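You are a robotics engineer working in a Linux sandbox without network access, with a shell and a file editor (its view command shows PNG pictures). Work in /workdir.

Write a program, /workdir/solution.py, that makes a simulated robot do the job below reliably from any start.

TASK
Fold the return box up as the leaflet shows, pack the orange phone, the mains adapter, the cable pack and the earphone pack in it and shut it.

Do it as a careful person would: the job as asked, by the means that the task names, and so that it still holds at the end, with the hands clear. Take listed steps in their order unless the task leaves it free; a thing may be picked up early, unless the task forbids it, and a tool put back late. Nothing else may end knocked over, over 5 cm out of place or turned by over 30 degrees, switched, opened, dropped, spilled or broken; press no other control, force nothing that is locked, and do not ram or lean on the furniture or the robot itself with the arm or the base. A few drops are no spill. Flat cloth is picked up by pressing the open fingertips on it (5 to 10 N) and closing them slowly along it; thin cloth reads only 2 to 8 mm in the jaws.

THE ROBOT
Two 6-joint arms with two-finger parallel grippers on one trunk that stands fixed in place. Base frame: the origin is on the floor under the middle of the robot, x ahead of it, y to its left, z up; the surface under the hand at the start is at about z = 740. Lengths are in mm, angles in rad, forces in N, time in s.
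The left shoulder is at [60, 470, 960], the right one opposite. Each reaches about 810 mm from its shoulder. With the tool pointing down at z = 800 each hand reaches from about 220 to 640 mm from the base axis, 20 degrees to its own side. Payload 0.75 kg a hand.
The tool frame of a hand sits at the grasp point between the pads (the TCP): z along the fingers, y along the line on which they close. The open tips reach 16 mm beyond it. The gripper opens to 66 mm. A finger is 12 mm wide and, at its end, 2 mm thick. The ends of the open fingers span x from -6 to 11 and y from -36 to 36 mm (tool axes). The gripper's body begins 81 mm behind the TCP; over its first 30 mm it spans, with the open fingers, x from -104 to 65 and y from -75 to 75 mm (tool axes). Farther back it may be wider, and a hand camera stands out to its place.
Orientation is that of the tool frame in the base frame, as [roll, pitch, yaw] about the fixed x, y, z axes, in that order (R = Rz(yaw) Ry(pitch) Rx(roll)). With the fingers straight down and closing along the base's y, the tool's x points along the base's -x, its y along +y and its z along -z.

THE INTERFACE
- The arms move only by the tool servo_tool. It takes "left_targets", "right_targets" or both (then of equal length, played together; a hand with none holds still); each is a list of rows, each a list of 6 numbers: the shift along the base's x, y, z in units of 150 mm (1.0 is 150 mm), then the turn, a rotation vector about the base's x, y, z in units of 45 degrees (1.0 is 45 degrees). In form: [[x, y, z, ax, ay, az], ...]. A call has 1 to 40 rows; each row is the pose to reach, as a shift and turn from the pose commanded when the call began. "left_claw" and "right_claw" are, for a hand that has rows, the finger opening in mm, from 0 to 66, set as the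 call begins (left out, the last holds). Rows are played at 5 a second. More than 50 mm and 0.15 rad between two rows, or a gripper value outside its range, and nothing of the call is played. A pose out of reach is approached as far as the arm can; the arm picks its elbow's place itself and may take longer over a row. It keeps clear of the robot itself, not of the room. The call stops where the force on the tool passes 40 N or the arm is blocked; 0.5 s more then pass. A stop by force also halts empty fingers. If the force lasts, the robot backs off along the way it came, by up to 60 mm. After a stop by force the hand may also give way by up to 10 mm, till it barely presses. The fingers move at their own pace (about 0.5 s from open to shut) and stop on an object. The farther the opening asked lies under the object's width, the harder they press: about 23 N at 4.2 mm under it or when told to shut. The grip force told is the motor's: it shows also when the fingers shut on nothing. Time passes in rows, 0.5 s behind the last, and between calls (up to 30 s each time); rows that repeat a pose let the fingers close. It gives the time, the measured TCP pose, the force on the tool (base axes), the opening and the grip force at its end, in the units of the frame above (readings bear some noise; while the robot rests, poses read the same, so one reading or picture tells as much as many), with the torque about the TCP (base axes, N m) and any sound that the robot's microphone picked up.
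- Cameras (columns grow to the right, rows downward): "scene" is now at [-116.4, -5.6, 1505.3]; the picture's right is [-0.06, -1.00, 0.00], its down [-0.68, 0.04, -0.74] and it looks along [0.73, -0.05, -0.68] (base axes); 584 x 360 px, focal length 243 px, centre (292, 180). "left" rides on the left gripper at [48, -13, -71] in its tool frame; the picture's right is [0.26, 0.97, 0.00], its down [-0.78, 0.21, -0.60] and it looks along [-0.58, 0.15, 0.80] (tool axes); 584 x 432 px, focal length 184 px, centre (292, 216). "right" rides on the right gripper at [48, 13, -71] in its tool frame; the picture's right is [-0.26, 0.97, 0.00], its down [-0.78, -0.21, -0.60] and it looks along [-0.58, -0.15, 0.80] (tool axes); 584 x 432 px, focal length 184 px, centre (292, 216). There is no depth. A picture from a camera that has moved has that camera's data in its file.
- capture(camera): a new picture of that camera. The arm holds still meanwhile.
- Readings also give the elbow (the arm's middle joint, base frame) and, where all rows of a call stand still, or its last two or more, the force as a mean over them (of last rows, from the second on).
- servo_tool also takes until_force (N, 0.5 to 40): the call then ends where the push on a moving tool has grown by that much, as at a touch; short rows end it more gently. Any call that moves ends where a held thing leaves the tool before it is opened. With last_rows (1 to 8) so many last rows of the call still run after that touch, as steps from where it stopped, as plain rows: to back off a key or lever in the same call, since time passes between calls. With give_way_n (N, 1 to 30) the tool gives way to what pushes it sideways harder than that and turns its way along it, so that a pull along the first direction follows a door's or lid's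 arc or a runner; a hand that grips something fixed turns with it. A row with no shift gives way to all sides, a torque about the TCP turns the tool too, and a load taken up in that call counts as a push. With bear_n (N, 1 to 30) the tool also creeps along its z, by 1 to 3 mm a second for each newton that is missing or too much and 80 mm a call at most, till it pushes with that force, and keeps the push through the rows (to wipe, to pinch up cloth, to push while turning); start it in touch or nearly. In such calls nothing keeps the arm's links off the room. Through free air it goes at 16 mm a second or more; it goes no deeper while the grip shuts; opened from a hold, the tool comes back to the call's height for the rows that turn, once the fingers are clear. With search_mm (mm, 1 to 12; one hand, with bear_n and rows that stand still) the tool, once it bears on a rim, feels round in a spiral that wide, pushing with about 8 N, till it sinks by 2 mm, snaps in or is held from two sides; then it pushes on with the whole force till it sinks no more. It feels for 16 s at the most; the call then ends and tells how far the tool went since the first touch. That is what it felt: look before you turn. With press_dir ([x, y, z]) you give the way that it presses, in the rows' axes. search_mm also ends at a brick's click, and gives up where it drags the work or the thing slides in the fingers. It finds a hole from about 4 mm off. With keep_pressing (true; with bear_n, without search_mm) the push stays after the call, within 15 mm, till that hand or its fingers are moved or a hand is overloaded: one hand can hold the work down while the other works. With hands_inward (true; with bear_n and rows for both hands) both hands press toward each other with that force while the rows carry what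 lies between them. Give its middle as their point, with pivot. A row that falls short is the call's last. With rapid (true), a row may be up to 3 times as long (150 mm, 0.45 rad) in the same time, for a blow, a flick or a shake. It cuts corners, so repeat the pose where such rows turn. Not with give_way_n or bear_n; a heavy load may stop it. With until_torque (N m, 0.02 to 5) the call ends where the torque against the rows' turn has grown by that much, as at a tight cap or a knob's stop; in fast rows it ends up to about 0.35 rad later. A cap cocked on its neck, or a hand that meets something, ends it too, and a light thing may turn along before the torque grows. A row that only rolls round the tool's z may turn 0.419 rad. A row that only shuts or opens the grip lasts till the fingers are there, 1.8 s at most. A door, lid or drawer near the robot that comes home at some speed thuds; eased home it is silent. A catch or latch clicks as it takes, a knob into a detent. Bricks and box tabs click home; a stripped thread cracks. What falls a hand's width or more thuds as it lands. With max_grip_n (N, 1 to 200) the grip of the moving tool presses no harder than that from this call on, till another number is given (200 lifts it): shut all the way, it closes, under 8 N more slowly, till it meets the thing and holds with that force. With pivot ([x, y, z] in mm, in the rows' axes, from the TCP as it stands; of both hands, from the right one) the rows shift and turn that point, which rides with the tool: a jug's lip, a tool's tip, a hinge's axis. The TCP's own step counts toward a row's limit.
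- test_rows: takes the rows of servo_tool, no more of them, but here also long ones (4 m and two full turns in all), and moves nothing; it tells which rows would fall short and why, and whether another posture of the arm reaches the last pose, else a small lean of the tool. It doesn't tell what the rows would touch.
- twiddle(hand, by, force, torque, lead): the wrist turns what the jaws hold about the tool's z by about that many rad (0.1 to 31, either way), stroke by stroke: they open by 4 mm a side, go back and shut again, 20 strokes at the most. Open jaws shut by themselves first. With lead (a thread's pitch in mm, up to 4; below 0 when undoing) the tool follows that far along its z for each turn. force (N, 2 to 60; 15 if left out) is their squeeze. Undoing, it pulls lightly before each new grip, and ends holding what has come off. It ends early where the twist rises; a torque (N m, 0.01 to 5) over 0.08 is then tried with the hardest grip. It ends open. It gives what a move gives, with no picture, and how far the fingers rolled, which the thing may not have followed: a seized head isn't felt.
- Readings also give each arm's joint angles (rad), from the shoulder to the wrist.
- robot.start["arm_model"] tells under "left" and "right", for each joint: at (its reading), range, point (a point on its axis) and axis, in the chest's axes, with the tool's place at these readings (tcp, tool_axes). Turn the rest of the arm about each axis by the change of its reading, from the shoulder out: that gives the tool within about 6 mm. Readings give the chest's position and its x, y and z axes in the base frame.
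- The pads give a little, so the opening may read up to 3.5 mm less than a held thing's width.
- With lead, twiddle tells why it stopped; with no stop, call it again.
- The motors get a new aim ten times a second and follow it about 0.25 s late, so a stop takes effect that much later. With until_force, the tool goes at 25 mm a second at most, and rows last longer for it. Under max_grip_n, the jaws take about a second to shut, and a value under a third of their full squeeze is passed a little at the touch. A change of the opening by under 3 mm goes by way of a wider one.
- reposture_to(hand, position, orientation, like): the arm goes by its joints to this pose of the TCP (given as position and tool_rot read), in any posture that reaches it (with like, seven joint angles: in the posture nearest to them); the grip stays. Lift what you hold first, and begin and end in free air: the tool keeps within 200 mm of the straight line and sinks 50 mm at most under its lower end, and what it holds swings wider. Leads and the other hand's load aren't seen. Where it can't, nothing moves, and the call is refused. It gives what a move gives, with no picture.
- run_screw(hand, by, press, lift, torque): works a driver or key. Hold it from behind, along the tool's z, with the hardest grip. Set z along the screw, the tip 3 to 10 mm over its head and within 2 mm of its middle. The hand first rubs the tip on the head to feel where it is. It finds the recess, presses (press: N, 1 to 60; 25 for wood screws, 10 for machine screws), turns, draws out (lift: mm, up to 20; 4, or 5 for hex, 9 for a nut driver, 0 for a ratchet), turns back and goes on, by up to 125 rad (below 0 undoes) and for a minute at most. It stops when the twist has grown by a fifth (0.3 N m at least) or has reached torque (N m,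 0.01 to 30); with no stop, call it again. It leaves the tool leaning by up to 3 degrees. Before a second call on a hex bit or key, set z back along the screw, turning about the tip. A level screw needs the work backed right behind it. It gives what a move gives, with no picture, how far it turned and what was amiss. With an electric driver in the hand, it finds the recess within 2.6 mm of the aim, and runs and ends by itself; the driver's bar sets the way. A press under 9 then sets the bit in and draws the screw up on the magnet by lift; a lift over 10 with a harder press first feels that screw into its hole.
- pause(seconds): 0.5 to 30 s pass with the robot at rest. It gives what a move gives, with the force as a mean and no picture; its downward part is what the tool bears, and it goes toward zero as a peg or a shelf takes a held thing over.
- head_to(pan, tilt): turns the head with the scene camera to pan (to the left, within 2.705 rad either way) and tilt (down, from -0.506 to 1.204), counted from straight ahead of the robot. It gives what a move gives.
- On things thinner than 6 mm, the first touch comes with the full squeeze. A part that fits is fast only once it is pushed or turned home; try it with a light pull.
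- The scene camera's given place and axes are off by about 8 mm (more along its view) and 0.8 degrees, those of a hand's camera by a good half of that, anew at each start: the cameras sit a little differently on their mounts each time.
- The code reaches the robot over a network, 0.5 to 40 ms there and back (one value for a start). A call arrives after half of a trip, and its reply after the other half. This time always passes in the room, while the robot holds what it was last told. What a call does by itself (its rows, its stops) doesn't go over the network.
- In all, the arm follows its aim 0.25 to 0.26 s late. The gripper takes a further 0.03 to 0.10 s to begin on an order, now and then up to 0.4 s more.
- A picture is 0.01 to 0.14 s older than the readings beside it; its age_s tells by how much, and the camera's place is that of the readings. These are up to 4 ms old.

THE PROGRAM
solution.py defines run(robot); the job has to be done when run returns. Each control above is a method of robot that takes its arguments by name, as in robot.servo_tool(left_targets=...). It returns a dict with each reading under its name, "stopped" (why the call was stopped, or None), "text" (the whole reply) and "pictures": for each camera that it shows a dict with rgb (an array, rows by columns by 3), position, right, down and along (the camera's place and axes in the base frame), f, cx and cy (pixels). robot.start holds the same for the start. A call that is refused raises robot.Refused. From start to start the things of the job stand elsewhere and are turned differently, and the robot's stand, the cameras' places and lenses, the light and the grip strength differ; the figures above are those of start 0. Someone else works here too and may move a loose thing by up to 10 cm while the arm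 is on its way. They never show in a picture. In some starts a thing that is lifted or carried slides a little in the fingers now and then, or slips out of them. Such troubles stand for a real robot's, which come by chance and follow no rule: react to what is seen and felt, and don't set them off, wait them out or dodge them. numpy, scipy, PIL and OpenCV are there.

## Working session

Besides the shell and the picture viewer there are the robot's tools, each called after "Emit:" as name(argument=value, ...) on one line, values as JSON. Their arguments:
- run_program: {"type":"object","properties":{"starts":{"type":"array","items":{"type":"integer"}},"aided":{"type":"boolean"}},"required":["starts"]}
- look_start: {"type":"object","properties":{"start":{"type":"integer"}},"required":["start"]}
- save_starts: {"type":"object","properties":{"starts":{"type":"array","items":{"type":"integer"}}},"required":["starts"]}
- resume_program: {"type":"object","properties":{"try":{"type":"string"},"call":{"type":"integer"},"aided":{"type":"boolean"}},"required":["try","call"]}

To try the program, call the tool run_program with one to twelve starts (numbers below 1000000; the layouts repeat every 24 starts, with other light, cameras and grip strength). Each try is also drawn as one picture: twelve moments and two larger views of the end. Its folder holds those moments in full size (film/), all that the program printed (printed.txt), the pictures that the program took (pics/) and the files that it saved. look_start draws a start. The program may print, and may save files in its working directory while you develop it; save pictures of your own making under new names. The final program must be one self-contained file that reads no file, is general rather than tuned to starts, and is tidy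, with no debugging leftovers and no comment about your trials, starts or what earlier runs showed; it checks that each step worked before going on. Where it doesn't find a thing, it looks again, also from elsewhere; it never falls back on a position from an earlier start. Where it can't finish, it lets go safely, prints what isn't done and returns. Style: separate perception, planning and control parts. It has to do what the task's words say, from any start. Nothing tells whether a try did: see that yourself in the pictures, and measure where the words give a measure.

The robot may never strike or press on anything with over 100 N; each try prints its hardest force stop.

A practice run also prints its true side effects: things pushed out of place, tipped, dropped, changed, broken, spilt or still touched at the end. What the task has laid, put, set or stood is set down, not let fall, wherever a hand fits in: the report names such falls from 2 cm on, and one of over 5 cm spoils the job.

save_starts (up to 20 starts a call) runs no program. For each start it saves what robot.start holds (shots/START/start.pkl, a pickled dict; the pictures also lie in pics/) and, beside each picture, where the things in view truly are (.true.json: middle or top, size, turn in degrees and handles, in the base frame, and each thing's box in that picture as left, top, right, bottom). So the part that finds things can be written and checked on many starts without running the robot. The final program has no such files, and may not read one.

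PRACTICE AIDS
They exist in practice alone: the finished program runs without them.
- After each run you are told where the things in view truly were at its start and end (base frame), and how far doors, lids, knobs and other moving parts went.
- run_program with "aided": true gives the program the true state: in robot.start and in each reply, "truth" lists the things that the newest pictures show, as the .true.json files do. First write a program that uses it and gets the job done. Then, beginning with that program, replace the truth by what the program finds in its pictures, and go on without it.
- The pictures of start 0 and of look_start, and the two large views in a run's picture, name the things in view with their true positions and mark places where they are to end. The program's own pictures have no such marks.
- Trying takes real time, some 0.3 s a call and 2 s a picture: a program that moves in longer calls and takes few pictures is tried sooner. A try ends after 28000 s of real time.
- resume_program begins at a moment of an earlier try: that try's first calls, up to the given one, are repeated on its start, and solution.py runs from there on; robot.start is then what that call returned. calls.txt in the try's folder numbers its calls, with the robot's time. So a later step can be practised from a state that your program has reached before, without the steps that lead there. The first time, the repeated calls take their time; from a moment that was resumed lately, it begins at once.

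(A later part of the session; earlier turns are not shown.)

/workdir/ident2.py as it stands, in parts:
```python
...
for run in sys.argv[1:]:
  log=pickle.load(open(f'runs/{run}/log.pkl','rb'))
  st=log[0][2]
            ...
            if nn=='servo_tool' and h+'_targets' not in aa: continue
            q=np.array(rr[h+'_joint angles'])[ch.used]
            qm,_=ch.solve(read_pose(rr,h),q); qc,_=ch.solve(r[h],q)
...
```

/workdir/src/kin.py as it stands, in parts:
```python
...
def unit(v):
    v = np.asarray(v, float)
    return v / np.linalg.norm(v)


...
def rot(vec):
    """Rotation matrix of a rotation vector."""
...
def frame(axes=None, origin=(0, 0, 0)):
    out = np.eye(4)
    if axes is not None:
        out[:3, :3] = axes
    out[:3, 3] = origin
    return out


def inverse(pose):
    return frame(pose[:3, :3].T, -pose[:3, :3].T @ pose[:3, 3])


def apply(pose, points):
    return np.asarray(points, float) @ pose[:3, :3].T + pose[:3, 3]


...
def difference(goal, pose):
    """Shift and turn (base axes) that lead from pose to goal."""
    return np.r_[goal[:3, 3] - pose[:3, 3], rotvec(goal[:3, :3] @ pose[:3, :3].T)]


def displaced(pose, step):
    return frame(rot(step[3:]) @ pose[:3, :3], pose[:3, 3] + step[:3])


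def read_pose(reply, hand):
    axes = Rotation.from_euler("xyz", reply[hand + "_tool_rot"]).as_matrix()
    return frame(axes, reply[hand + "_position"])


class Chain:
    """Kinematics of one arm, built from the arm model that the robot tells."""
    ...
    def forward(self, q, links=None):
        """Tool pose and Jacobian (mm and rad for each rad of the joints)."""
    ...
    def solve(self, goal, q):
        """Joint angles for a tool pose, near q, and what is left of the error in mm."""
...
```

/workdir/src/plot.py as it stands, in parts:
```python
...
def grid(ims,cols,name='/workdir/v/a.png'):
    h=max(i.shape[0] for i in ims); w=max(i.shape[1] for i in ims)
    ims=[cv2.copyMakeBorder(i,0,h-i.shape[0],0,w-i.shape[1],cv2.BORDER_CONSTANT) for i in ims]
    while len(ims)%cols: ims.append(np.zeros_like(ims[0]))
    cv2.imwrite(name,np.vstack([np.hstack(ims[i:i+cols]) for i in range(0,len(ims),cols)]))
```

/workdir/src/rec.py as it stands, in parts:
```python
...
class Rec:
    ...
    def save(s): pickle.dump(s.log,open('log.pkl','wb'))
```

View /workdir/v/a.png

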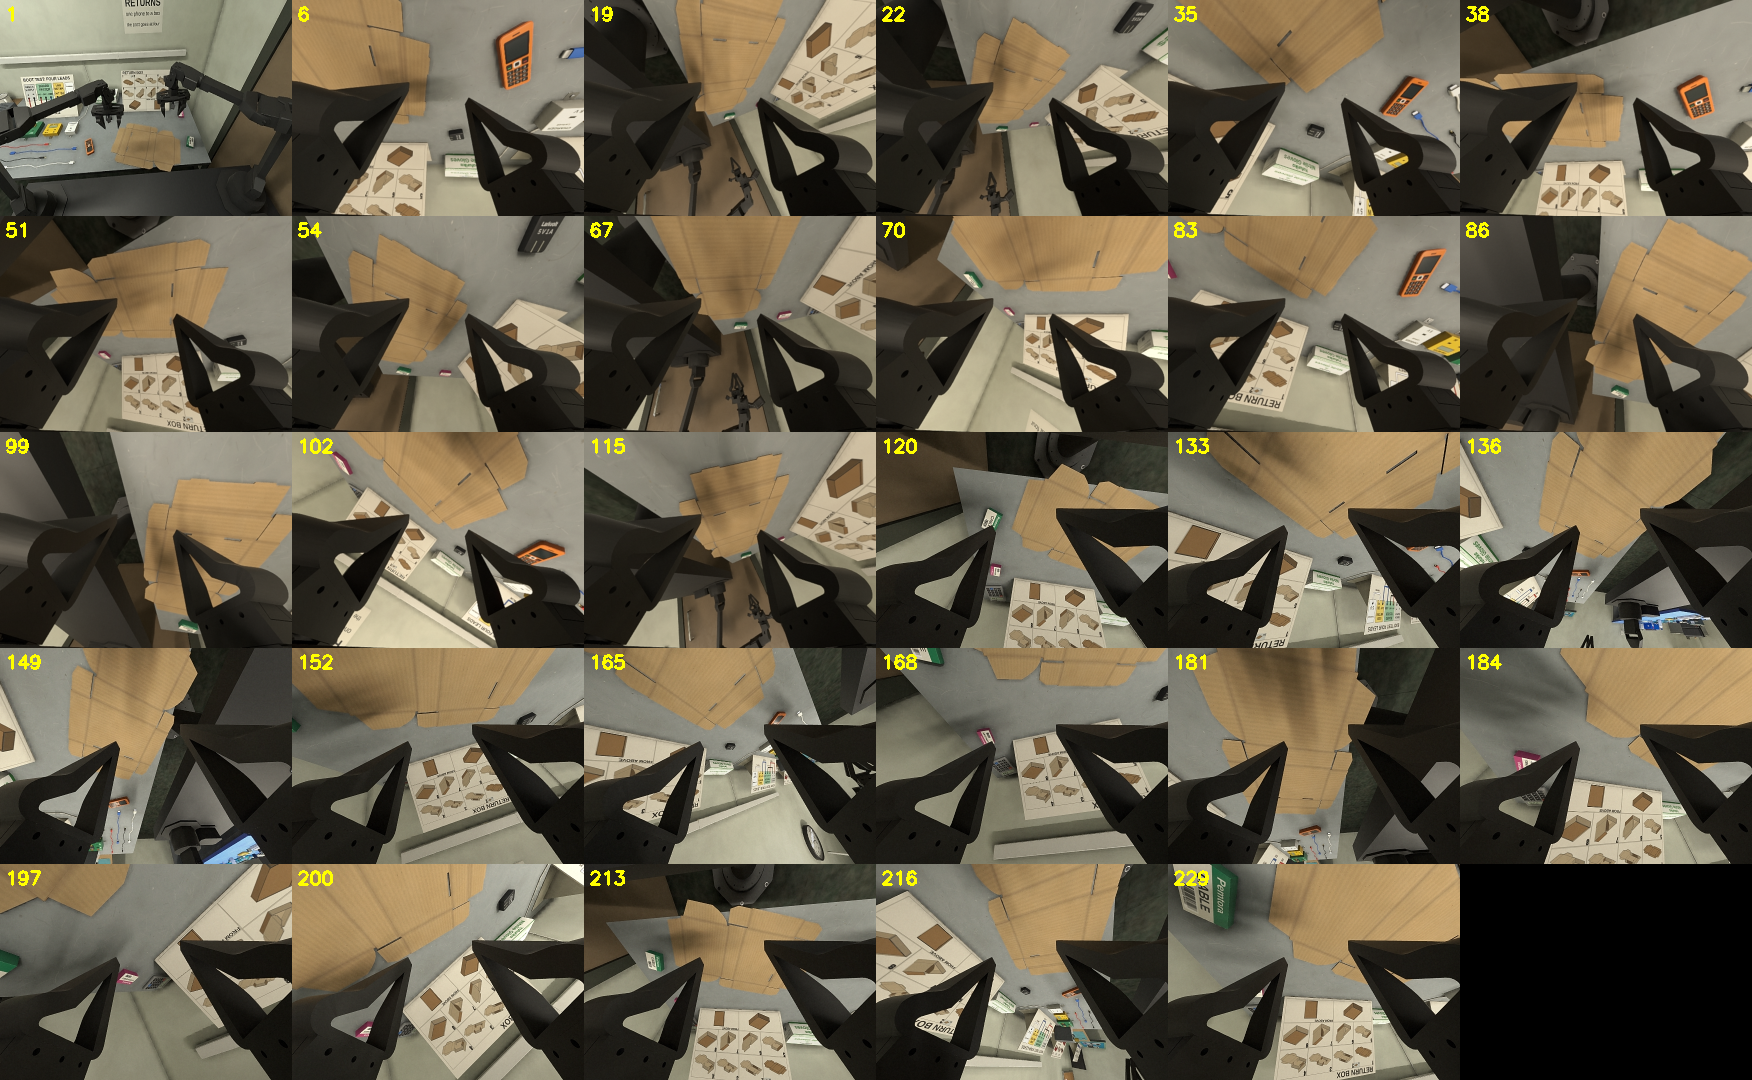

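```bash
cd /workdir; python3 - <<'EOF'
import sys,pickle,json; sys.path.insert(0,'src')
from plot import *; from kin import *
from scipy.optimize import least_squares
np.set_printoptions(precision=2,suppress=True)
obs=[];P=[]
for s in range(24):
    T={}
    for c in ['scene','left','right']:
        for t in json.load(open(f'shots/{s}/pics/000_{c}.true.json'))['things']: T[t['name']]=t
    b=T['return box']; P.append([*b['centre'][:2],np.radians(b['yaw'])])
    obs.append((s,'base',b['centre'][:2]))
    for n,t in T.items():
        if 'pivot' in t:
            obs+= [(s,n[11:]+' p',t['pivot'][:2]),(s,n[11:]+' c',t['centre'][:2])]
            if 'handles' in t: obs.append((s,n[11:]+' h',t['handles'][0][:2]))
P=np.array(P); names=sorted({o[1] for o in obs})
R=lambda a:np.array([[np.cos(a),-np.sin(a)],[np.sin(a),np.cos(a)]])
for it in range(20):
    L={n:np.mean([R(-P[s,2])@(np.array(p)-P[s,:2]) for s,m,p in obs if m==n],0) for n in names}
    L={n:v-L['base'] for n,v in L.items()}
    a=np.arctan2(L['lid flap c'][0]-L['inner wall c'][0],L['lid flap c'][1]-L['inner wall c'][1]); L={n:R(a)@v for n,v in L.items()}
    for s in range(24):
        O=[(L[m],np.array(p)) for t,m,p in obs if t==s]
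        P[s]=least_squares(lambda x:np.concatenate([R(x[2])@l+x[:2]-p for l,p in O]),P[s]).x
for n in names: print(n,L[n],end=' | ')
pickle.dump((P,L),open('boxposes.pkl','wb')); print(P[:2],np.degrees(P[:2,2]))
# rectify
def rect(p,B,s=2.5):
    xs=np.arange(-200,330,1/s); ys=np.arange(-170,170,1/s)
    Y,X=np.meshgrid(xs,ys); W=apply(B,np.stack([X,Y,0*X+3],-1))-p['position']
    z=W@p['along']; u=p['f']*(W@p['right'])/z+p['cx']-.5; v=p['f']*(W@p['down'])/z+p['cy']-.5
    return cv2.remap(p['rgb'][...,::-1].copy(),u.astype('f4'),v.astype('f4'),cv2.INTER_CUBIC)
log=pickle.load(open('runs/004_start0/log.pkl','rb'))
B=frame(rot([0,0,P[0,2]]),[*P[0,:2],740])
grid([rect(log[i][2]['pictures'][log[i][1]['camera']],B,1.6) for i in (51,86,181,213)],2)
EOF
```

```text
back wall c [ 0.1  98.76] | back wall p [ 0.01 74.09] | base [0. 0.] | front wall c [  0.12 -98.91] | front wall p [  0.08 -74.04] | inner wall c [   0.   -154.11] | inner wall h [   0.15 -170.23] | inner wall p [   0.18 -130.02] | left back ear c [-123.72   97.94] | left back ear h [-113.71  119.23] | left back ear p [-124.3    70.75] | left front ear c [-123.42 -100.26] | left front ear h [-113.38 -122.76] | left front ear p [-124.18  -70.93] | left lid wing c [-113.4   195.23] | left lid wing h [-127.7   206.79] | left lid wing p [-94.62 192.18] | left side c [-123.52   -0.12] | left side p [-99.    -0.01] | lid c [ -0.01 192.26] | lid flap c [  0.   281.36] | lid flap h [ -0.03 294.05] | lid flap p [ -0.03 261.07] | lid p [ -0.15 123.07] | right back ear c [123.43  98.21] | right back ear h [119.18 119.25] | right back ear p [124.36  70.66] | right front ear c [123.62 -99.93] | right front ear h [ 119.36 -122.58] | right front ear p [124.34 -70.73] | right lid wing c [113.14 195.28] | right lid wing h [127.44 206.71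] | right lid wing p [ 94.46 192.33] | right side c [123.78   0.  ] | right side p [99.02  0.02] | wall top c [   0.15 -126.73] | wall top p [   0.15 -123.1 ] | [[408.06  26.     2.89]
 [437.59 -86.84  -3.01]] [ 165.31 -172.5 ]
```

View /workdir/v/a.png

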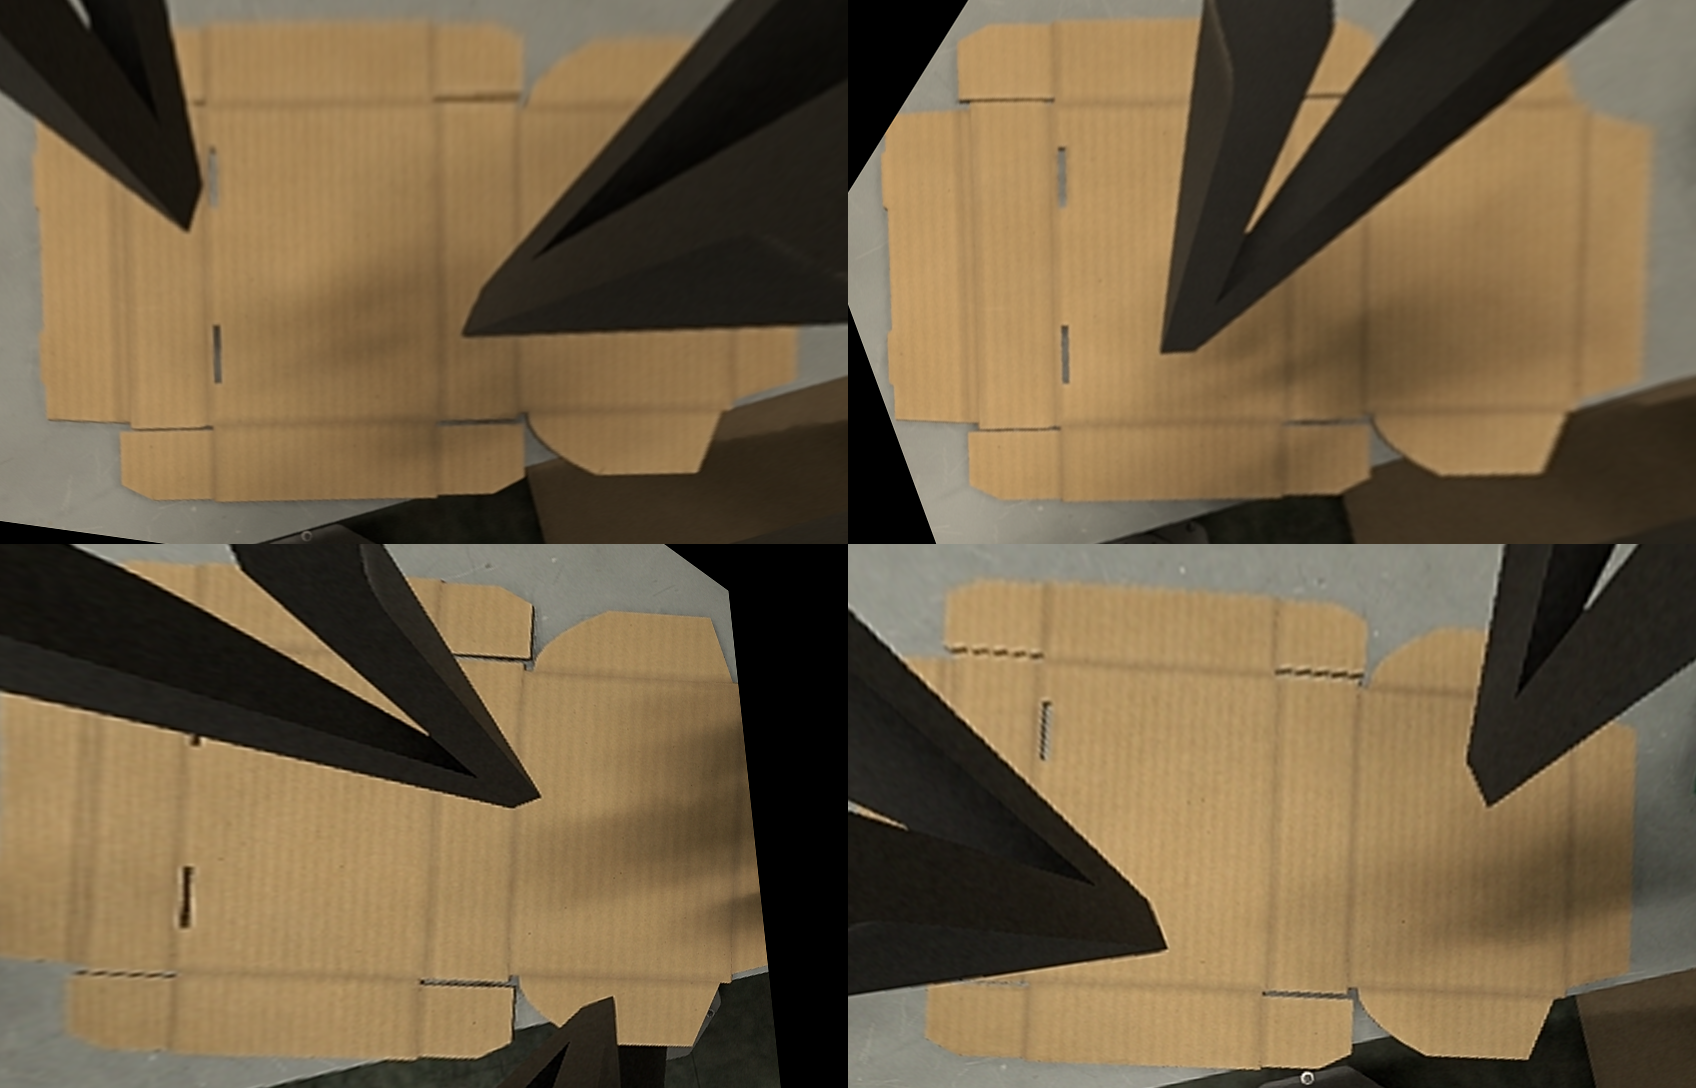

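```bash
cd /workdir; cat > src/model0.py <<'EOF'
from kin import *
import cv2
def mirror(p): return [(-x,y) for x,y in p][::-1]
def sym(p): return p+mirror(p)
HALF=[(0,-176),(38,-176),(38,-178.5),(73,-178.5),(73,-176),(96,-176),(96,-123),(100.5,-123),(100.5,-122),(102,-129),(139,-129),(147,-109),(147,-70.75),(148.5,-70.75),(148.5,70.75),(147,70.75),(147,107),(138,125),(102,125),(96,127),(104,133),(114,143),(124,155),(133,168),(133,232),(96,246),(96,261),(88,261),(83,301),(0,301)]
def samples(poly,step=4):
    P=[];N=[]
    poly=np.array(poly,float)
    for a,b in zip(poly,np.roll(poly,-1,0)):
        L=np.linalg.norm(b-a)
        if L<9: continue
        d=(b-a)/L
        for t in np.linspace(3,L-3,max(2,int(L/step))): P.append(a+d*t);N.append([d[1],-d[0]])
    return np.array(P),np.array(N)
def cam_pose(p): return frame(Rotation.from_matrix(np.c_[p['right'],p['down'],p['along']]).as_matrix(),p['position'])
def proj(C,p,W):
    c=apply(inverse(C),W); return np.c_[p['f']*c[:,0]/c[:,2]+p['cx']-.5,p['f']*c[:,1]/c[:,2]+p['cy']-.5],c[:,2]
def samp(im,uv): return cv2.remap(im,uv[...,0].astype('f4'),uv[...,1].astype('f4'),cv2.INTER_LINEAR,borderMode=cv2.BORDER_REPLICATE)
CRE=[((-99,y),(99,y)) for y in(74,123,261)]+[((x,-70),(x,70)) for x in(-99,99)]+[((s*103,y),(s*146,y)) for s in(1,-1) for y in(70.75,-70.75)]+[((x,130),(x,244)) for x in(-94.5,94.5)]+[((-33,-74),(33,-74))]
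def fit(p,B,C=None,ranges=(25,16,10,6,4,3,3),verbose=False,fitf=False):
    p=dict(p)
    C0=cam_pose(p); C=C0.copy() if C is None else C
    rgb=p['rgb'].astype('f4'); card=rgb[...,0]-rgb[...,2]; lum=rgb.mean(2)
    dark=cv2.dilate((cv2.GaussianBlur(lum,(0,0),1)<62).astype('u1'),np.ones((5,5),'u1')).astype('f4')
    P,N=samples(sym(HALF)); CP=np.concatenate([np.linspace(a,b,int(np.hypot(*np.subtract(a,b))/5))[1:-1] for a,b in CRE]); CN=np.concatenate([[unit([b[1]-a[1],a[0]-b[0]])]*(int(np.hypot(*np.subtract(a,b))/5)-2) for a,b in CRE])
    ne=len(P); P=np.r_[P,CP]; N=np.r_[N,CN]; iscre=np.arange(len(P))>=ne
    for r in ranges:
        eye=apply(inverse(B),C[:3,3])
        z=np.where((((eye[:2]-P)*N).sum(1)>0)&~iscre,0,3.)
        W=apply(B,np.c_[P,z]); Tn=np.c_[-N[:,1],N[:,0],0*z]@B[:3,:3].T; Nn=np.c_[N,0*z]@B[:3,:3].T
        uv,d=proj(C,p,W); t=proj(C,p,W+Tn)[0]-uv; n=np.c_[t[:,1],-t[:,0]]; n/=np.linalg.norm(n,axis=1)[:,None]
        n*=np.sign(((proj(C,p,W+Nn)[0]-uv)*n).sum(1))[:,None]
        ok=(d>20)&(uv>4).all(1)&(uv[:,0]<lum.shape[1]-5)&(uv[:,1]<lum.shape[0]-5)
        s=np.arange(-r-2,r+2.01,.5); G=uv[:,None]+s[None,:,None]*n[:,None]
        pr=samp(card,G); g=pr[:,:-4]-pr[:,4:]
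        pl=samp(cv2.GaussianBlur(lum,(0,0),.8),G); gl=(np.roll(pl,6,1)+np.roll(pl,-6,1)-2*pl)[:,2:-2]*3; gl[:,:4]=0; gl[:,-4:]=0
        g=np.where(iscre[:,None],gl if r<=6 else 0*gl,g)
        g=g*(samp(dark,G)[:,2:-2]<.1)
        k=np.clip(g.argmax(1),1,g.shape[1]-2); i=np.arange(len(k)); a,b,c=g[i,k-1],g[i,k],g[i,k+1]
        off=s[k+2]+.5*np.clip(.5*(a-c)/np.minimum(a-2*b+c,-1e-6),-1,1)
        ok&=(b>np.where(iscre,14,22))&(a>0)&(c>0)
        if ok.sum()<15: return None,0,9,p
        T=(uv+off[:,None]*n)[ok]; nn=n[ok]; Wk=W[ok]
        for it in range(4):
            def res(x):
                q=dict(p); q['f']=p['f']+x[6]*fitf
                return ((proj(displaced(C,x[:6]),q,Wk)[0]-T)*nn).sum(1)
            e=res(np.zeros(7)); h=np.array([.1]*3+[1e-4]*3+[.1]); J=np.array([(res(np.eye(7)[j]*h[j])-e)/h[j] for j in range(7)]).T
            w=1/(1+(e/max(.6,r/5))**2)
            Pr=np.diag(1/np.array([15]*3+[.06]*3+[5])**2)
            x=np.linalg.solve(J.T@(J*w[:,None])+Pr,-J.T@(w*e)-Pr@np.r_[difference(C,C0),0]); C=displaced(C,x[:6]); p['f']+=x[6]*fitf
    p['cov']=np.linalg.inv(J.T@(J*w[:,None])+Pr)
    return C,int((abs(e)<1).sum()),float(np.median(abs(e))),p
EOF
cat > cal1.py <<'EOF'
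import sys,pickle; sys.path.insert(0,'src')
from model0 import *; from plot import *
np.set_printoptions(precision=1,suppress=True,linewidth=200)
P,L=pickle.load(open('boxposes.pkl','rb'))
acc=0;wt=0;out=[]
for run,s in (('004_start0',0),('004_start1',1)):
    log=pickle.load(open(f'runs/{run}/log.pkl','rb')); B=frame(rot([0,0,P[s,2]]),[*P[s,:2],740])
    for i,(n,a,r) in enumerate(log):
        if n!='capture': continue
        h=a['camera']; p=r['pictures'][h]
        C,k,m,q=fit(p,B)
        if C is None or k<120 or m>.45: continue
        C0=cam_pose(p); d=difference(C,C0)
        sd=np.sqrt(np.diag(q['cov']))
        if h!='scene':
            T=read_pose(r,h); Tt=C@inverse(C0)@T; dt=difference(Tt,T)
            out.append((run,h,r,C,q['cov']))
            if s==0: print(i,h,k,round(m,2),'cam',d[:3],np.degrees(d[3:]),'tcp',dt[:3],'rot(tool)',np.degrees(T[:3,:3].T@dt[3:]),'sd',sd[:3],np.array(r[h+'_joint angles'])[[0,1,3,4,5,6]])
            sc=3.; xs=np.arange(-195,315,1/sc); ys=np.arange(-160,160,1/sc); Y,X=np.meshgrid(xs,ys)
            uv,z=proj(C,p,apply(B,np.c_[X.ravel(),Y.ravel(),3+0*X.ravel()])); uv=uv.reshape(*X.shape,2)
            im=samp(p['rgb'].astype('f4'),uv); ok=(uv>0).all(2)&(uv[...,0]<583)&(uv[...,1]<431)&(z.reshape(X.shape)>0)
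            dark=cv2.dilate(cv2.morphologyEx((p['rgb'].mean(2)<70).astype('u1'),cv2.MORPH_OPEN,np.ones((5,5),'u1')),np.ones((7,7),'u1')); ok&=samp(dark,uv)==0
            gu=np.gradient(uv[...,0]); gv=np.gradient(uv[...,1]); ar=np.abs(gu[0]*gv[1]-gu[1]*gv[0])
            e=apply(inverse(B),C[:3,3]); steep=e[2]/np.sqrt((X-e[0])**2+(Y-e[1])**2+e[2]**2)
            w=ok*ar**1.5*steep**4; acc=acc+im*w[...,None]; wt=wt+w
pickle.dump(out,open('cal.pkl','wb'))
acc=acc+acc[::-1]; wt=wt+wt[::-1]
im=(acc/np.maximum(wt,1e-12)[...,None]).clip(0,255).astype('u1')[...,::-1][480:].copy(); np.save('v/half.npy',im)
im2=im.copy()
cv2.polylines(im2,[np.round(np.array([((y+195)*3,x*3) for x,y in HALF])).astype(int)],False,(255,0,0),1)
for y in range(-180,320,20): cv2.line(im,((y+195)*3,0),((y+195)*3,8),(0,0,0)); cv2.putText(im,str(y),((y+195)*3-12,22),0,.4,(0,0,0))
for x in range(0,160,10): cv2.line(im,(0,x*3),(8,x*3),(0,0,0)); cv2.putText(im,str(x),(10,x*3+4),0,.4,(0,0,0))
grid([im,im2],1)
EOF
python3 cal1.py
```

```text
Traceback (most recent call last):
  File "/workdir/cal1.py", line 16, in <module>
    T=read_pose(r,h); Tt=C@inverse(C0)@T; dt=difference(Tt,T)
  File "/workdir/src/kin.py", line 61, in read_pose
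    axes = Rotation.from_euler("xyz", reply[hand + "_tool_rot"]).as_matrix()
                                      ~~~~~^^^^^^^^^^^^^^^^^^^^
KeyError: 'left_tool_rot'
```

View /workdir/v/a.png

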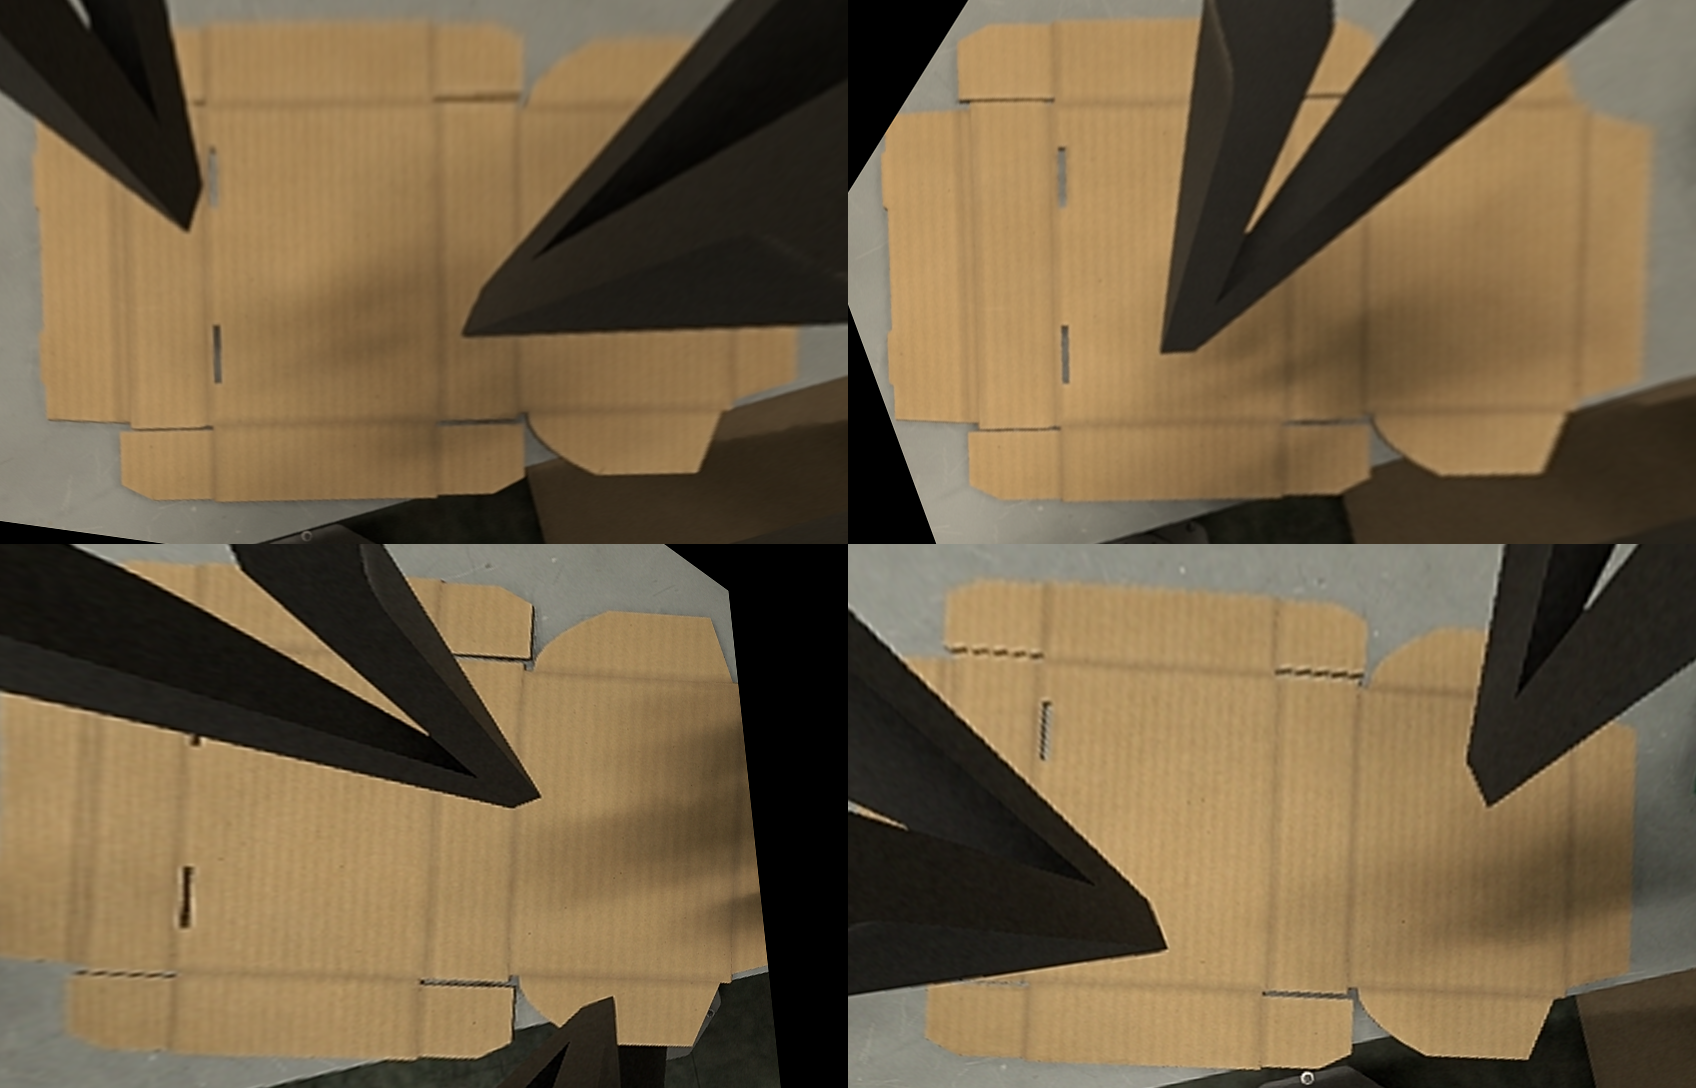

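```bash
cd /workdir; rm v/a.png; python3 - <<'EOF'
s=open('cal1.py').read()
s=s.replace("T=read_pose(r,h); Tt","st=log[0][2]; T=C0@inverse(cam_pose(st['pictures'][h]))@read_pose(st,h); ch=Chain(st,h); r=log[i-2][2]; qq,_=ch.solve(T,np.array(r[h+'_joint angles'])[ch.used]); Tt")
s=s.replace("out.append((run,h,r,C,q['cov']))","out.append((run,h,r,C,q['cov'],T,qq,C0))")
open('cal1.py','w').write(s)
EOF
python3 cal1.py; python3 -c "
import pickle
log=pickle.load(open('runs/004_start0/log.pkl','rb')); print(log[6][2].keys(), log[6][2]['text'])"
```

```text
6 left 135 0.25 cam [-2.   1.8  5.9] [-0.3  1.1 -1. ] tcp [-3.4  0.6  4.9] rot(tool) [0.7 0.9 0.9] sd [1.  0.5 1. ] [ 0.6  0.3  1.8 -0.   0.9  0.3]
19 left 429 0.16 cam [2.  5.9 5. ] [ 1.5  1.  -0.7] tcp [0.4 6.8 2.8] rot(tool) [1.6 0.7 0.7] sd [0.8 0.5 1. ] [ 1.  -0.1  2.1 -0.1  0.5 -0.9]
22 left 452 0.18 cam [-0.4  5.3  4.3] [ 0.9  1.1 -0.9] tcp [-2.3  5.5  2.7] rot(tool) [1.4 0.6 0.8] sd [0.7 0.3 0.8] [ 0.8 -0.1  2.2  0.   0.5 -0.9]
35 left 136 0.23 cam [0.9 0.3 7.4] [-0.6  1.4 -1.2] tcp [-0.2 -1.3  6.1] rot(tool) [-0.   1.5  1.3] sd [1.6 1.3 0.3] [ 0.6  0.7  1.1 -0.   1.4  1.1]
38 left 273 0.24 cam [-2.9  3.1  4.7] [-0.2  1.  -0.9] tcp [-4.3  2.   4. ] rot(tool) [0.7 0.8 0.8] sd [0.5 0.6 0.7] [0.8 0.2 2.1 0.  0.8 0.3]
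51 left 364 0.28 cam [-0.9  5.9  4.3] [-0.  1. -1.] tcp [-2.5  4.9  3.4] rot(tool) [0.8 0.8 0.8] sd [0.4 0.6 0.4] [ 1.   0.3  1.7 -0.   0.9  0.4]
54 left 390 0.17 cam [3.6 3.3 7.1] [ 0.4  1.9 -1.3] tcp [0.2 3.4 6.3] rot(tool) [2.  0.2 1.1] sd [1.  0.3 0.4] [ 0.6  0.5  1.3  0.   1.2 -1. ]
67 left 342 0.21 cam [6.3 5.5 5.7] [ 0.7  1.4 -1.6] tcp [3.2 6.3 5. ] rot(tool) [ 2.  -0.4  1. ] sd [1.4 0.6 0.5] [ 0.8  0.4  1.4  0.3  1.  -1.3]
70 left 320 0.26 cam [3.6 6.7 2.9] [ 0.3  1.  -1.6] tcp [1.6 5.3 1.5] rot(tool) [1.2 1.2 0.8] sd [1.1 0.6 0.6] [0.9 0.3 1.6 0.2 0.6 0. ]
83 left 188 0.3 cam [-0.9 -5.8  8.7] [ 0.9  1.2 -1.2] tcp [-2.1 -5.8  7.7] rot(tool) [-0.9  1.2  1.2] sd [2.3 1.3 0.6] [ 0.7  0.6  1.1 -0.   1.4  0.8]
86 left 365 0.3 cam [2.8 3.8 5.8] [ 0.3  1.7 -1. ] tcp [-0.1  4.2  5.7] rot(tool) [1.6 0.1 1.1] sd [0.4 0.4 0.4] [ 1.   0.5  1.5  0.   1.3 -0.7]
99 left 341 0.28 cam [3.3 2.  6.3] [ 0.4  1.8 -0.8] tcp [0.3 2.9 6.6] rot(tool) [ 1.7 -0.2  1.1] sd [0.5 0.3 0.5] [ 0.9  0.4  1.7 -0.   1.3 -1.1]
102 left 278 0.26 cam [-2.8  4.3 -0.2] [ 0.9 -0.6 -0.3] tcp [-2.4  4.5  0.7] rot(tool) [-0.4 -0.6  0.9] sd [0.5 0.7 0.8] [ 1.1  0.1  2.1 -0.8  0.5  2. ]
115 left 434 0.17 cam [2.3 4.1 4.8] [ 0.3  0.8 -1.2] tcp [0.1 4.4 4.6] rot(tool) [ 1.1 -0.7  0.7] sd [0.8 0.2 0.6] [ 0.5  0.1  2.1  0.6  0.6 -2.2]
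120 right 300 0.33 cam [ 7.9 -4.   0.7] [-1.8  0.5  2.4] tcp [ 7.3 -4.5  0.4] rot(tool) [ 1.8  1.  -2.3] sd [1.1 0.6 0.7] [0.7 0.  1.9 0.  1.3 0.4]
133 right 160 0.24 cam [ 8.5 -4.8  0.2] [-2.2 -0.5  2.2] tcp [ 7.6 -4.8 -0.7] rot(tool) [ 1.2  1.2 -2.6] sd [0.7 0.7 0.4] [ 0.9  0.9  0.8 -0.1  1.2  0.1]
136 right 324 0.25 cam [6.1 4.2 1.7] [-1.7 -0.1  2.4] tcp [ 3.8  1.7 -0. ] rot(tool) [-1.1  1.3 -2.4] sd [0.9 0.4 0.4] [ 0.8  0.5  1.3  0.1  1.2 -1.4]
149 right 325 0.27 cam [5.8 4.5 0.7] [-1.8 -0.2  2.2] tcp [ 4.6  1.7 -0.7] rot(tool) [-0.4  1.9 -2. ] sd [1.4 0.8 0.4] [ 1.   0.7  0.9  0.   1.7 -1. ]
152 right 216 0.34 cam [ 7.8 -9.2 -6.4] [-2.1 -0.6  2.1] tcp [ 8.2 -8.2 -5.7] rot(tool) [ 1.  -0.  -2.8] sd [1.1 0.8 1.2] [ 0.9  0.3  1.7 -0.3  0.7  1. ]
165 right 237 0.24 cam [ 4.7 -0.2  0.5] [-2.9 -1.3  1.7] tcp [ 3.9 -0.6 -1.1] rot(tool) [ 1.7  1.7 -2.7] sd [1.4 1.4 0.7] [0.9 0.4 1.3 0.2 0.9 0. ]
181 right 306 0.3 cam [7.7 1.6 2. ] [-1.9 -0.   2.6] tcp [ 5.6 -0.5  0.5] rot(tool) [-0.1  1.9 -2.5] sd [0.5 0.3 0.3] [ 0.9  0.4  1.7  0.   1.  -0.8]
200 right 180 0.39 cam [  4.  -12.2 -11.8] [-1.4 -1.4  2.6] tcp [  5.1 -10.4 -10.3] rot(tool) [ 0.1  0.  -3.2] sd [1.3 0.6 0.8] [0.8 0.5 1.6 0.1 0.4 1.1]
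213 right 393 0.26 cam [ 5.5 -6.8 -2.9] [-1.8 -0.5  2.3] tcp [ 6.5 -7.2 -2.2] rot(tool) [ 2.  -0.3 -2.2] sd [0.7 0.8 0.5] [1.1 0.5 1.2 0.  1.5 0.9]
216 right 289 0.24 cam [9.3 1.4 3. ] [-2.6 -0.1  1.9] tcp [7.8 0.2 0.8] rot(tool) [ 0.5  2.1 -2.4] sd [1.5 0.9 0.5] [ 0.9  0.5  1.3 -0.1  1.2 -0.3]
229 right 159 0.33 cam [ 9.4 -7.1 -1. ] [-1.5  0.4  2.6] tcp [ 8.1 -5.8 -1.9] rot(tool) [ 0.5  1.2 -2.8] sd [0.8 0.9 0.6] [ 0.7  0.2  2.  -0.   0.6  0.2]
dict_keys(['stopped', 'text', 'taken', 'truth', 'pictures']) taken
```

View /workdir/v/a.png

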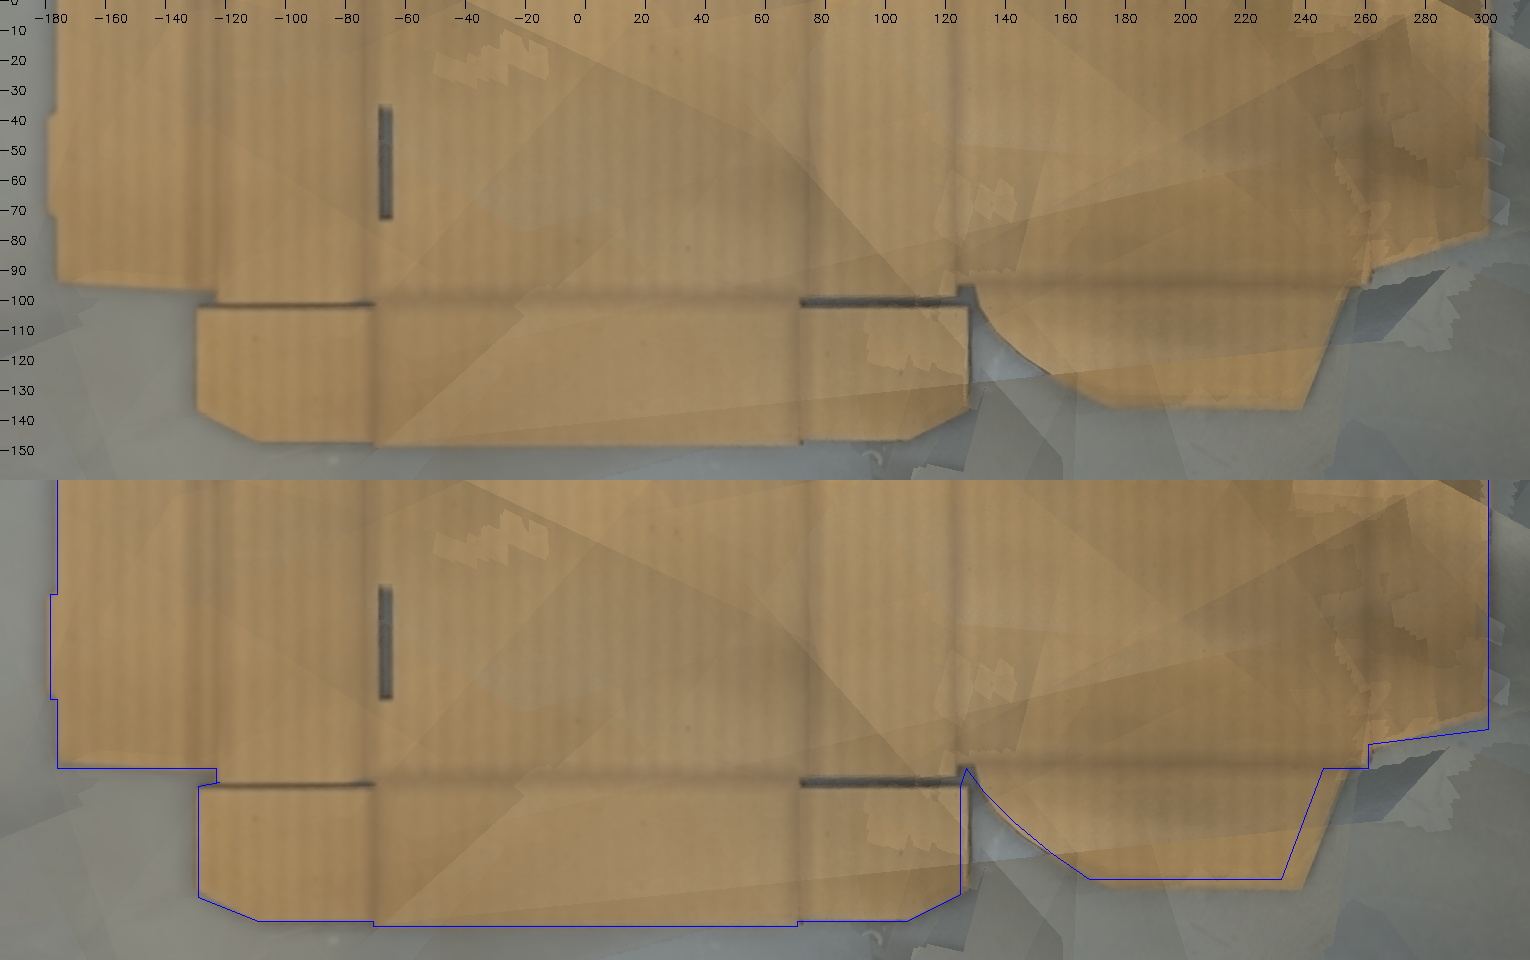

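```bash
cd /workdir; python3 - <<'EOF'
import re
s=open('src/model0.py').read()
s=re.sub(r"HALF=.*","HALF=[(0,-176.3),(38,-176.3),(39,-179.5),(70,-179.5),(71,-176.3),(94,-176.3),(96.5,-130),(96.5,-123),(100.5,-123),(100.5,-122),(102.3,-129.7),(136.5,-129.7),(147,-109),(147,-70.75),(148.6,-70.75),(148.6,70.75),(147,70.75),(147,107.5),(136.5,126.7),(130,126.7),(123,126.7),(116,126.7),(109,126.7),(102.3,126.7),(94.5,129.5),(103,132),(111,137.5),(118,145),(124,153.5),(136,174),(136,238.5),(94.5,254),(94.5,261),(89.5,261),(78.5,301),(0,301)]",s)
open('src/model0.py','w').write(s)
EOF
python3 cal1.py | cut -c1-20 | tr '\n' ' '; cat > cal2.py <<'EOF'
import sys,pickle; sys.path.insert(0,'src')
from model0 import *
from scipy.optimize import least_squares
np.set_printoptions(precision=2,suppress=True,linewidth=200)
D=pickle.load(open('cal.pkl','rb'))
def grav(ch,q):
    L=[];T,J=ch.forward(q,L);P,A=L
    ms=[(0.8,(P[1]+P[2])/2,1),(0.7,(P[2]+P[4])/2,3),(0.2,P[4],4),(0.75,T[:3,3]-T[:3,2]*110-T[:3,0]*5,5)]
    return np.array([sum(m*9.81e-3*np.cross(A[j],c-P[j])@-UP for m,c,k in ms if k>=j) for j in range(6)])
for run in sorted({d[0] for d in D}):
  st=pickle.load(open(f'runs/{run}/log.pkl','rb'))[0][2]
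  for h in HANDS:
    ch=Chain(st,h); O=[d for d in D if d[0]==run and d[1]==h]
    G=[grav(ch,d[6]) for d in O]
    for name,use in (('offsets+mount',[0,1]),('+flex',[0,1,2]),('+flex+play',[0,1,2,3])):
        def res(x,raw=False):
            out=[]
            for (_,_,r,C,cov,T,q,C0),g in zip(O,G):
                dq=x[:6]*.03+x[12:18]*g*np.array([0,.005,.005,.02,.02,0])+x[18:24]*np.tanh(g/.03)*.02
                Tt=ch.forward(q+dq)[0]; Cm=Tt@inverse(T)@C0@frame(rot(x[9:12]*.008),x[6:9]*3)
                e=difference(C,Cm)
                if raw: out.append(np.r_[(C@inverse(C0)@T)[:3,3]-(Cm@inverse(C0)@T)[:3,3],np.degrees(e[3:])]); continue
                S=cov[:6,:6]*.5+np.diag(np.array([.5]*3+[.002]*3)**2)
                out.append(np.linalg.solve(np.linalg.cholesky(S),e))
            if raw: return np.array(out)
            return np.r_[np.concatenate(out),x*np.repeat([1 if k in use else 1e3 for k in range(4)],6)]
        s=least_squares(res,np.zeros(24),loss='soft_l1'); x=s.x
        print(run,h,len(O),name,'rms',np.sqrt((res(x,True)**2).mean(0)),'off deg',np.degrees(x[:6]*.03))
    print('    mount',x[6:9]*3,np.degrees(x[9:12]*.008),'flex mrad/Nm',x[12:18]*[0,5,5,20,20,0],'play deg',np.degrees(x[18:24]*.02))
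EOF
python3 cal2.py
```

```text
6 left 129 0.22 cam  19 left 432 0.13 cam 22 left 448 0.12 cam 35 left 141 0.11 cam 38 left 273 0.15 cam 51 left 374 0.22 cam 54 left 398 0.12 cam 67 left 352 0.16 cam 70 left 339 0.2 cam  83 left 217 0.16 cam 86 left 389 0.2 cam  99 left 344 0.2 cam  102 left 280 0.15 ca 115 left 429 0.13 ca 120 right 324 0.27 c 133 right 163 0.17 c 136 right 319 0.2 ca 149 right 337 0.23 c 152 right 252 0.18 c 165 right 237 0.18 c 168 right 187 0.24 c 181 right 327 0.28 c 184 right 158 0.26 c 200 right 204 0.17 c 213 right 398 0.22 c 216 right 297 0.19 c 229 right 188 0.21 c 004_start0 left 14 offsets+mount rms [1.24 1.07 0.81 0.12 0.2  0.08] off deg [-0.44  0.2  -0.4   0.69  1.08 -1.54]
004_start0 left 14 +flex rms [1.22 1.02 0.54 0.13 0.23 0.08] off deg [-0.42  0.52 -0.34  0.69  1.08 -1.53]
004_start0 left 14 +flex+play rms [1.23 1.   0.53 0.14 0.24 0.07] off deg [-0.41  0.35 -0.22  0.68  1.11 -1.52]
    mount [ 0.98  1.22 -5.96] [ 0.14 -0.6  -0.22] flex mrad/Nm [-0.   -0.68 -0.68  0.21  3.07  0.  ] play deg [-0.    0.15 -0.1   0.03 -0.04 -0.15]
004_start0 right 13 offsets+mount rms [1.29 1.11 0.97 0.16 0.29 0.16] off deg [-0.09  0.66 -0.8  -1.08  1.4  -2.02]
004_start0 right 13 +flex rms [1.32 1.1  0.84 0.15 0.29 0.16] off deg [-0.09  1.28 -1.3  -1.1   1.35 -2.02]
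004_start0 right 13 +flex+play rms [1.35 1.09 0.84 0.14 0.29 0.16] off deg [-0.1   0.9  -0.88 -1.12  1.34 -2.03]
    mount [-2.38  5.41  1.21] [ 0.11 -0.06 -0.12] flex mrad/Nm [-0.   -1.06  1.99 -2.95  1.14  0.  ] play deg [ 0.    0.37 -0.37 -0.   -0.07  0.15]
004_start1 left 12 offsets+mount rms [1.02 1.1  0.96 0.12 0.19 0.08] off deg [ 0.36 -0.04  0.16 -0.52 -0.4   1.84]
004_start1 left 12 +flex rms [0.92 0.99 0.77 0.14 0.2  0.08] off deg [ 0.37 -0.29  0.97 -0.52 -0.38  1.86]
004_start1 left 12 +flex+play rms [0.92 1.03 0.77 0.14 0.19 0.07] off deg [ 0.37 -0.21  0.7  -0.5  -0.37  1.85]
    mount [ 2.93 -1.23 -3.65] [-0.14  0.67  0.12] flex mrad/Nm [ 0.    0.84 -4.31  1.63  7.63 -0.  ] play deg [ 0.   -0.09  0.3   0.03 -0.06  0.02]
004_start1 right 14 offsets+mount rms [0.94 0.76 0.53 0.13 0.1  0.08] off deg [ 0.86 -0.51  0.54 -1.6  -0.91 -0.29]
004_start1 right 14 +flex rms [0.91 0.78 0.55 0.12 0.08 0.08] off deg [ 0.86 -0.87  0.71 -1.6  -0.94 -0.3 ]
004_start1 right 14 +flex+play rms [0.94 0.76 0.55 0.11 0.07 0.08] off deg [ 0.87 -0.61  0.45 -1.6  -0.93 -0.3 ]
    mount [ 3.19 -1.13 -2.08] [0.39 0.18 0.04] flex mrad/Nm [-0.    0.6  -0.27  8.21 -0.42 -0.  ] play deg [ 0.   -0.26  0.2  -0.01  0.08  0.03]
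```

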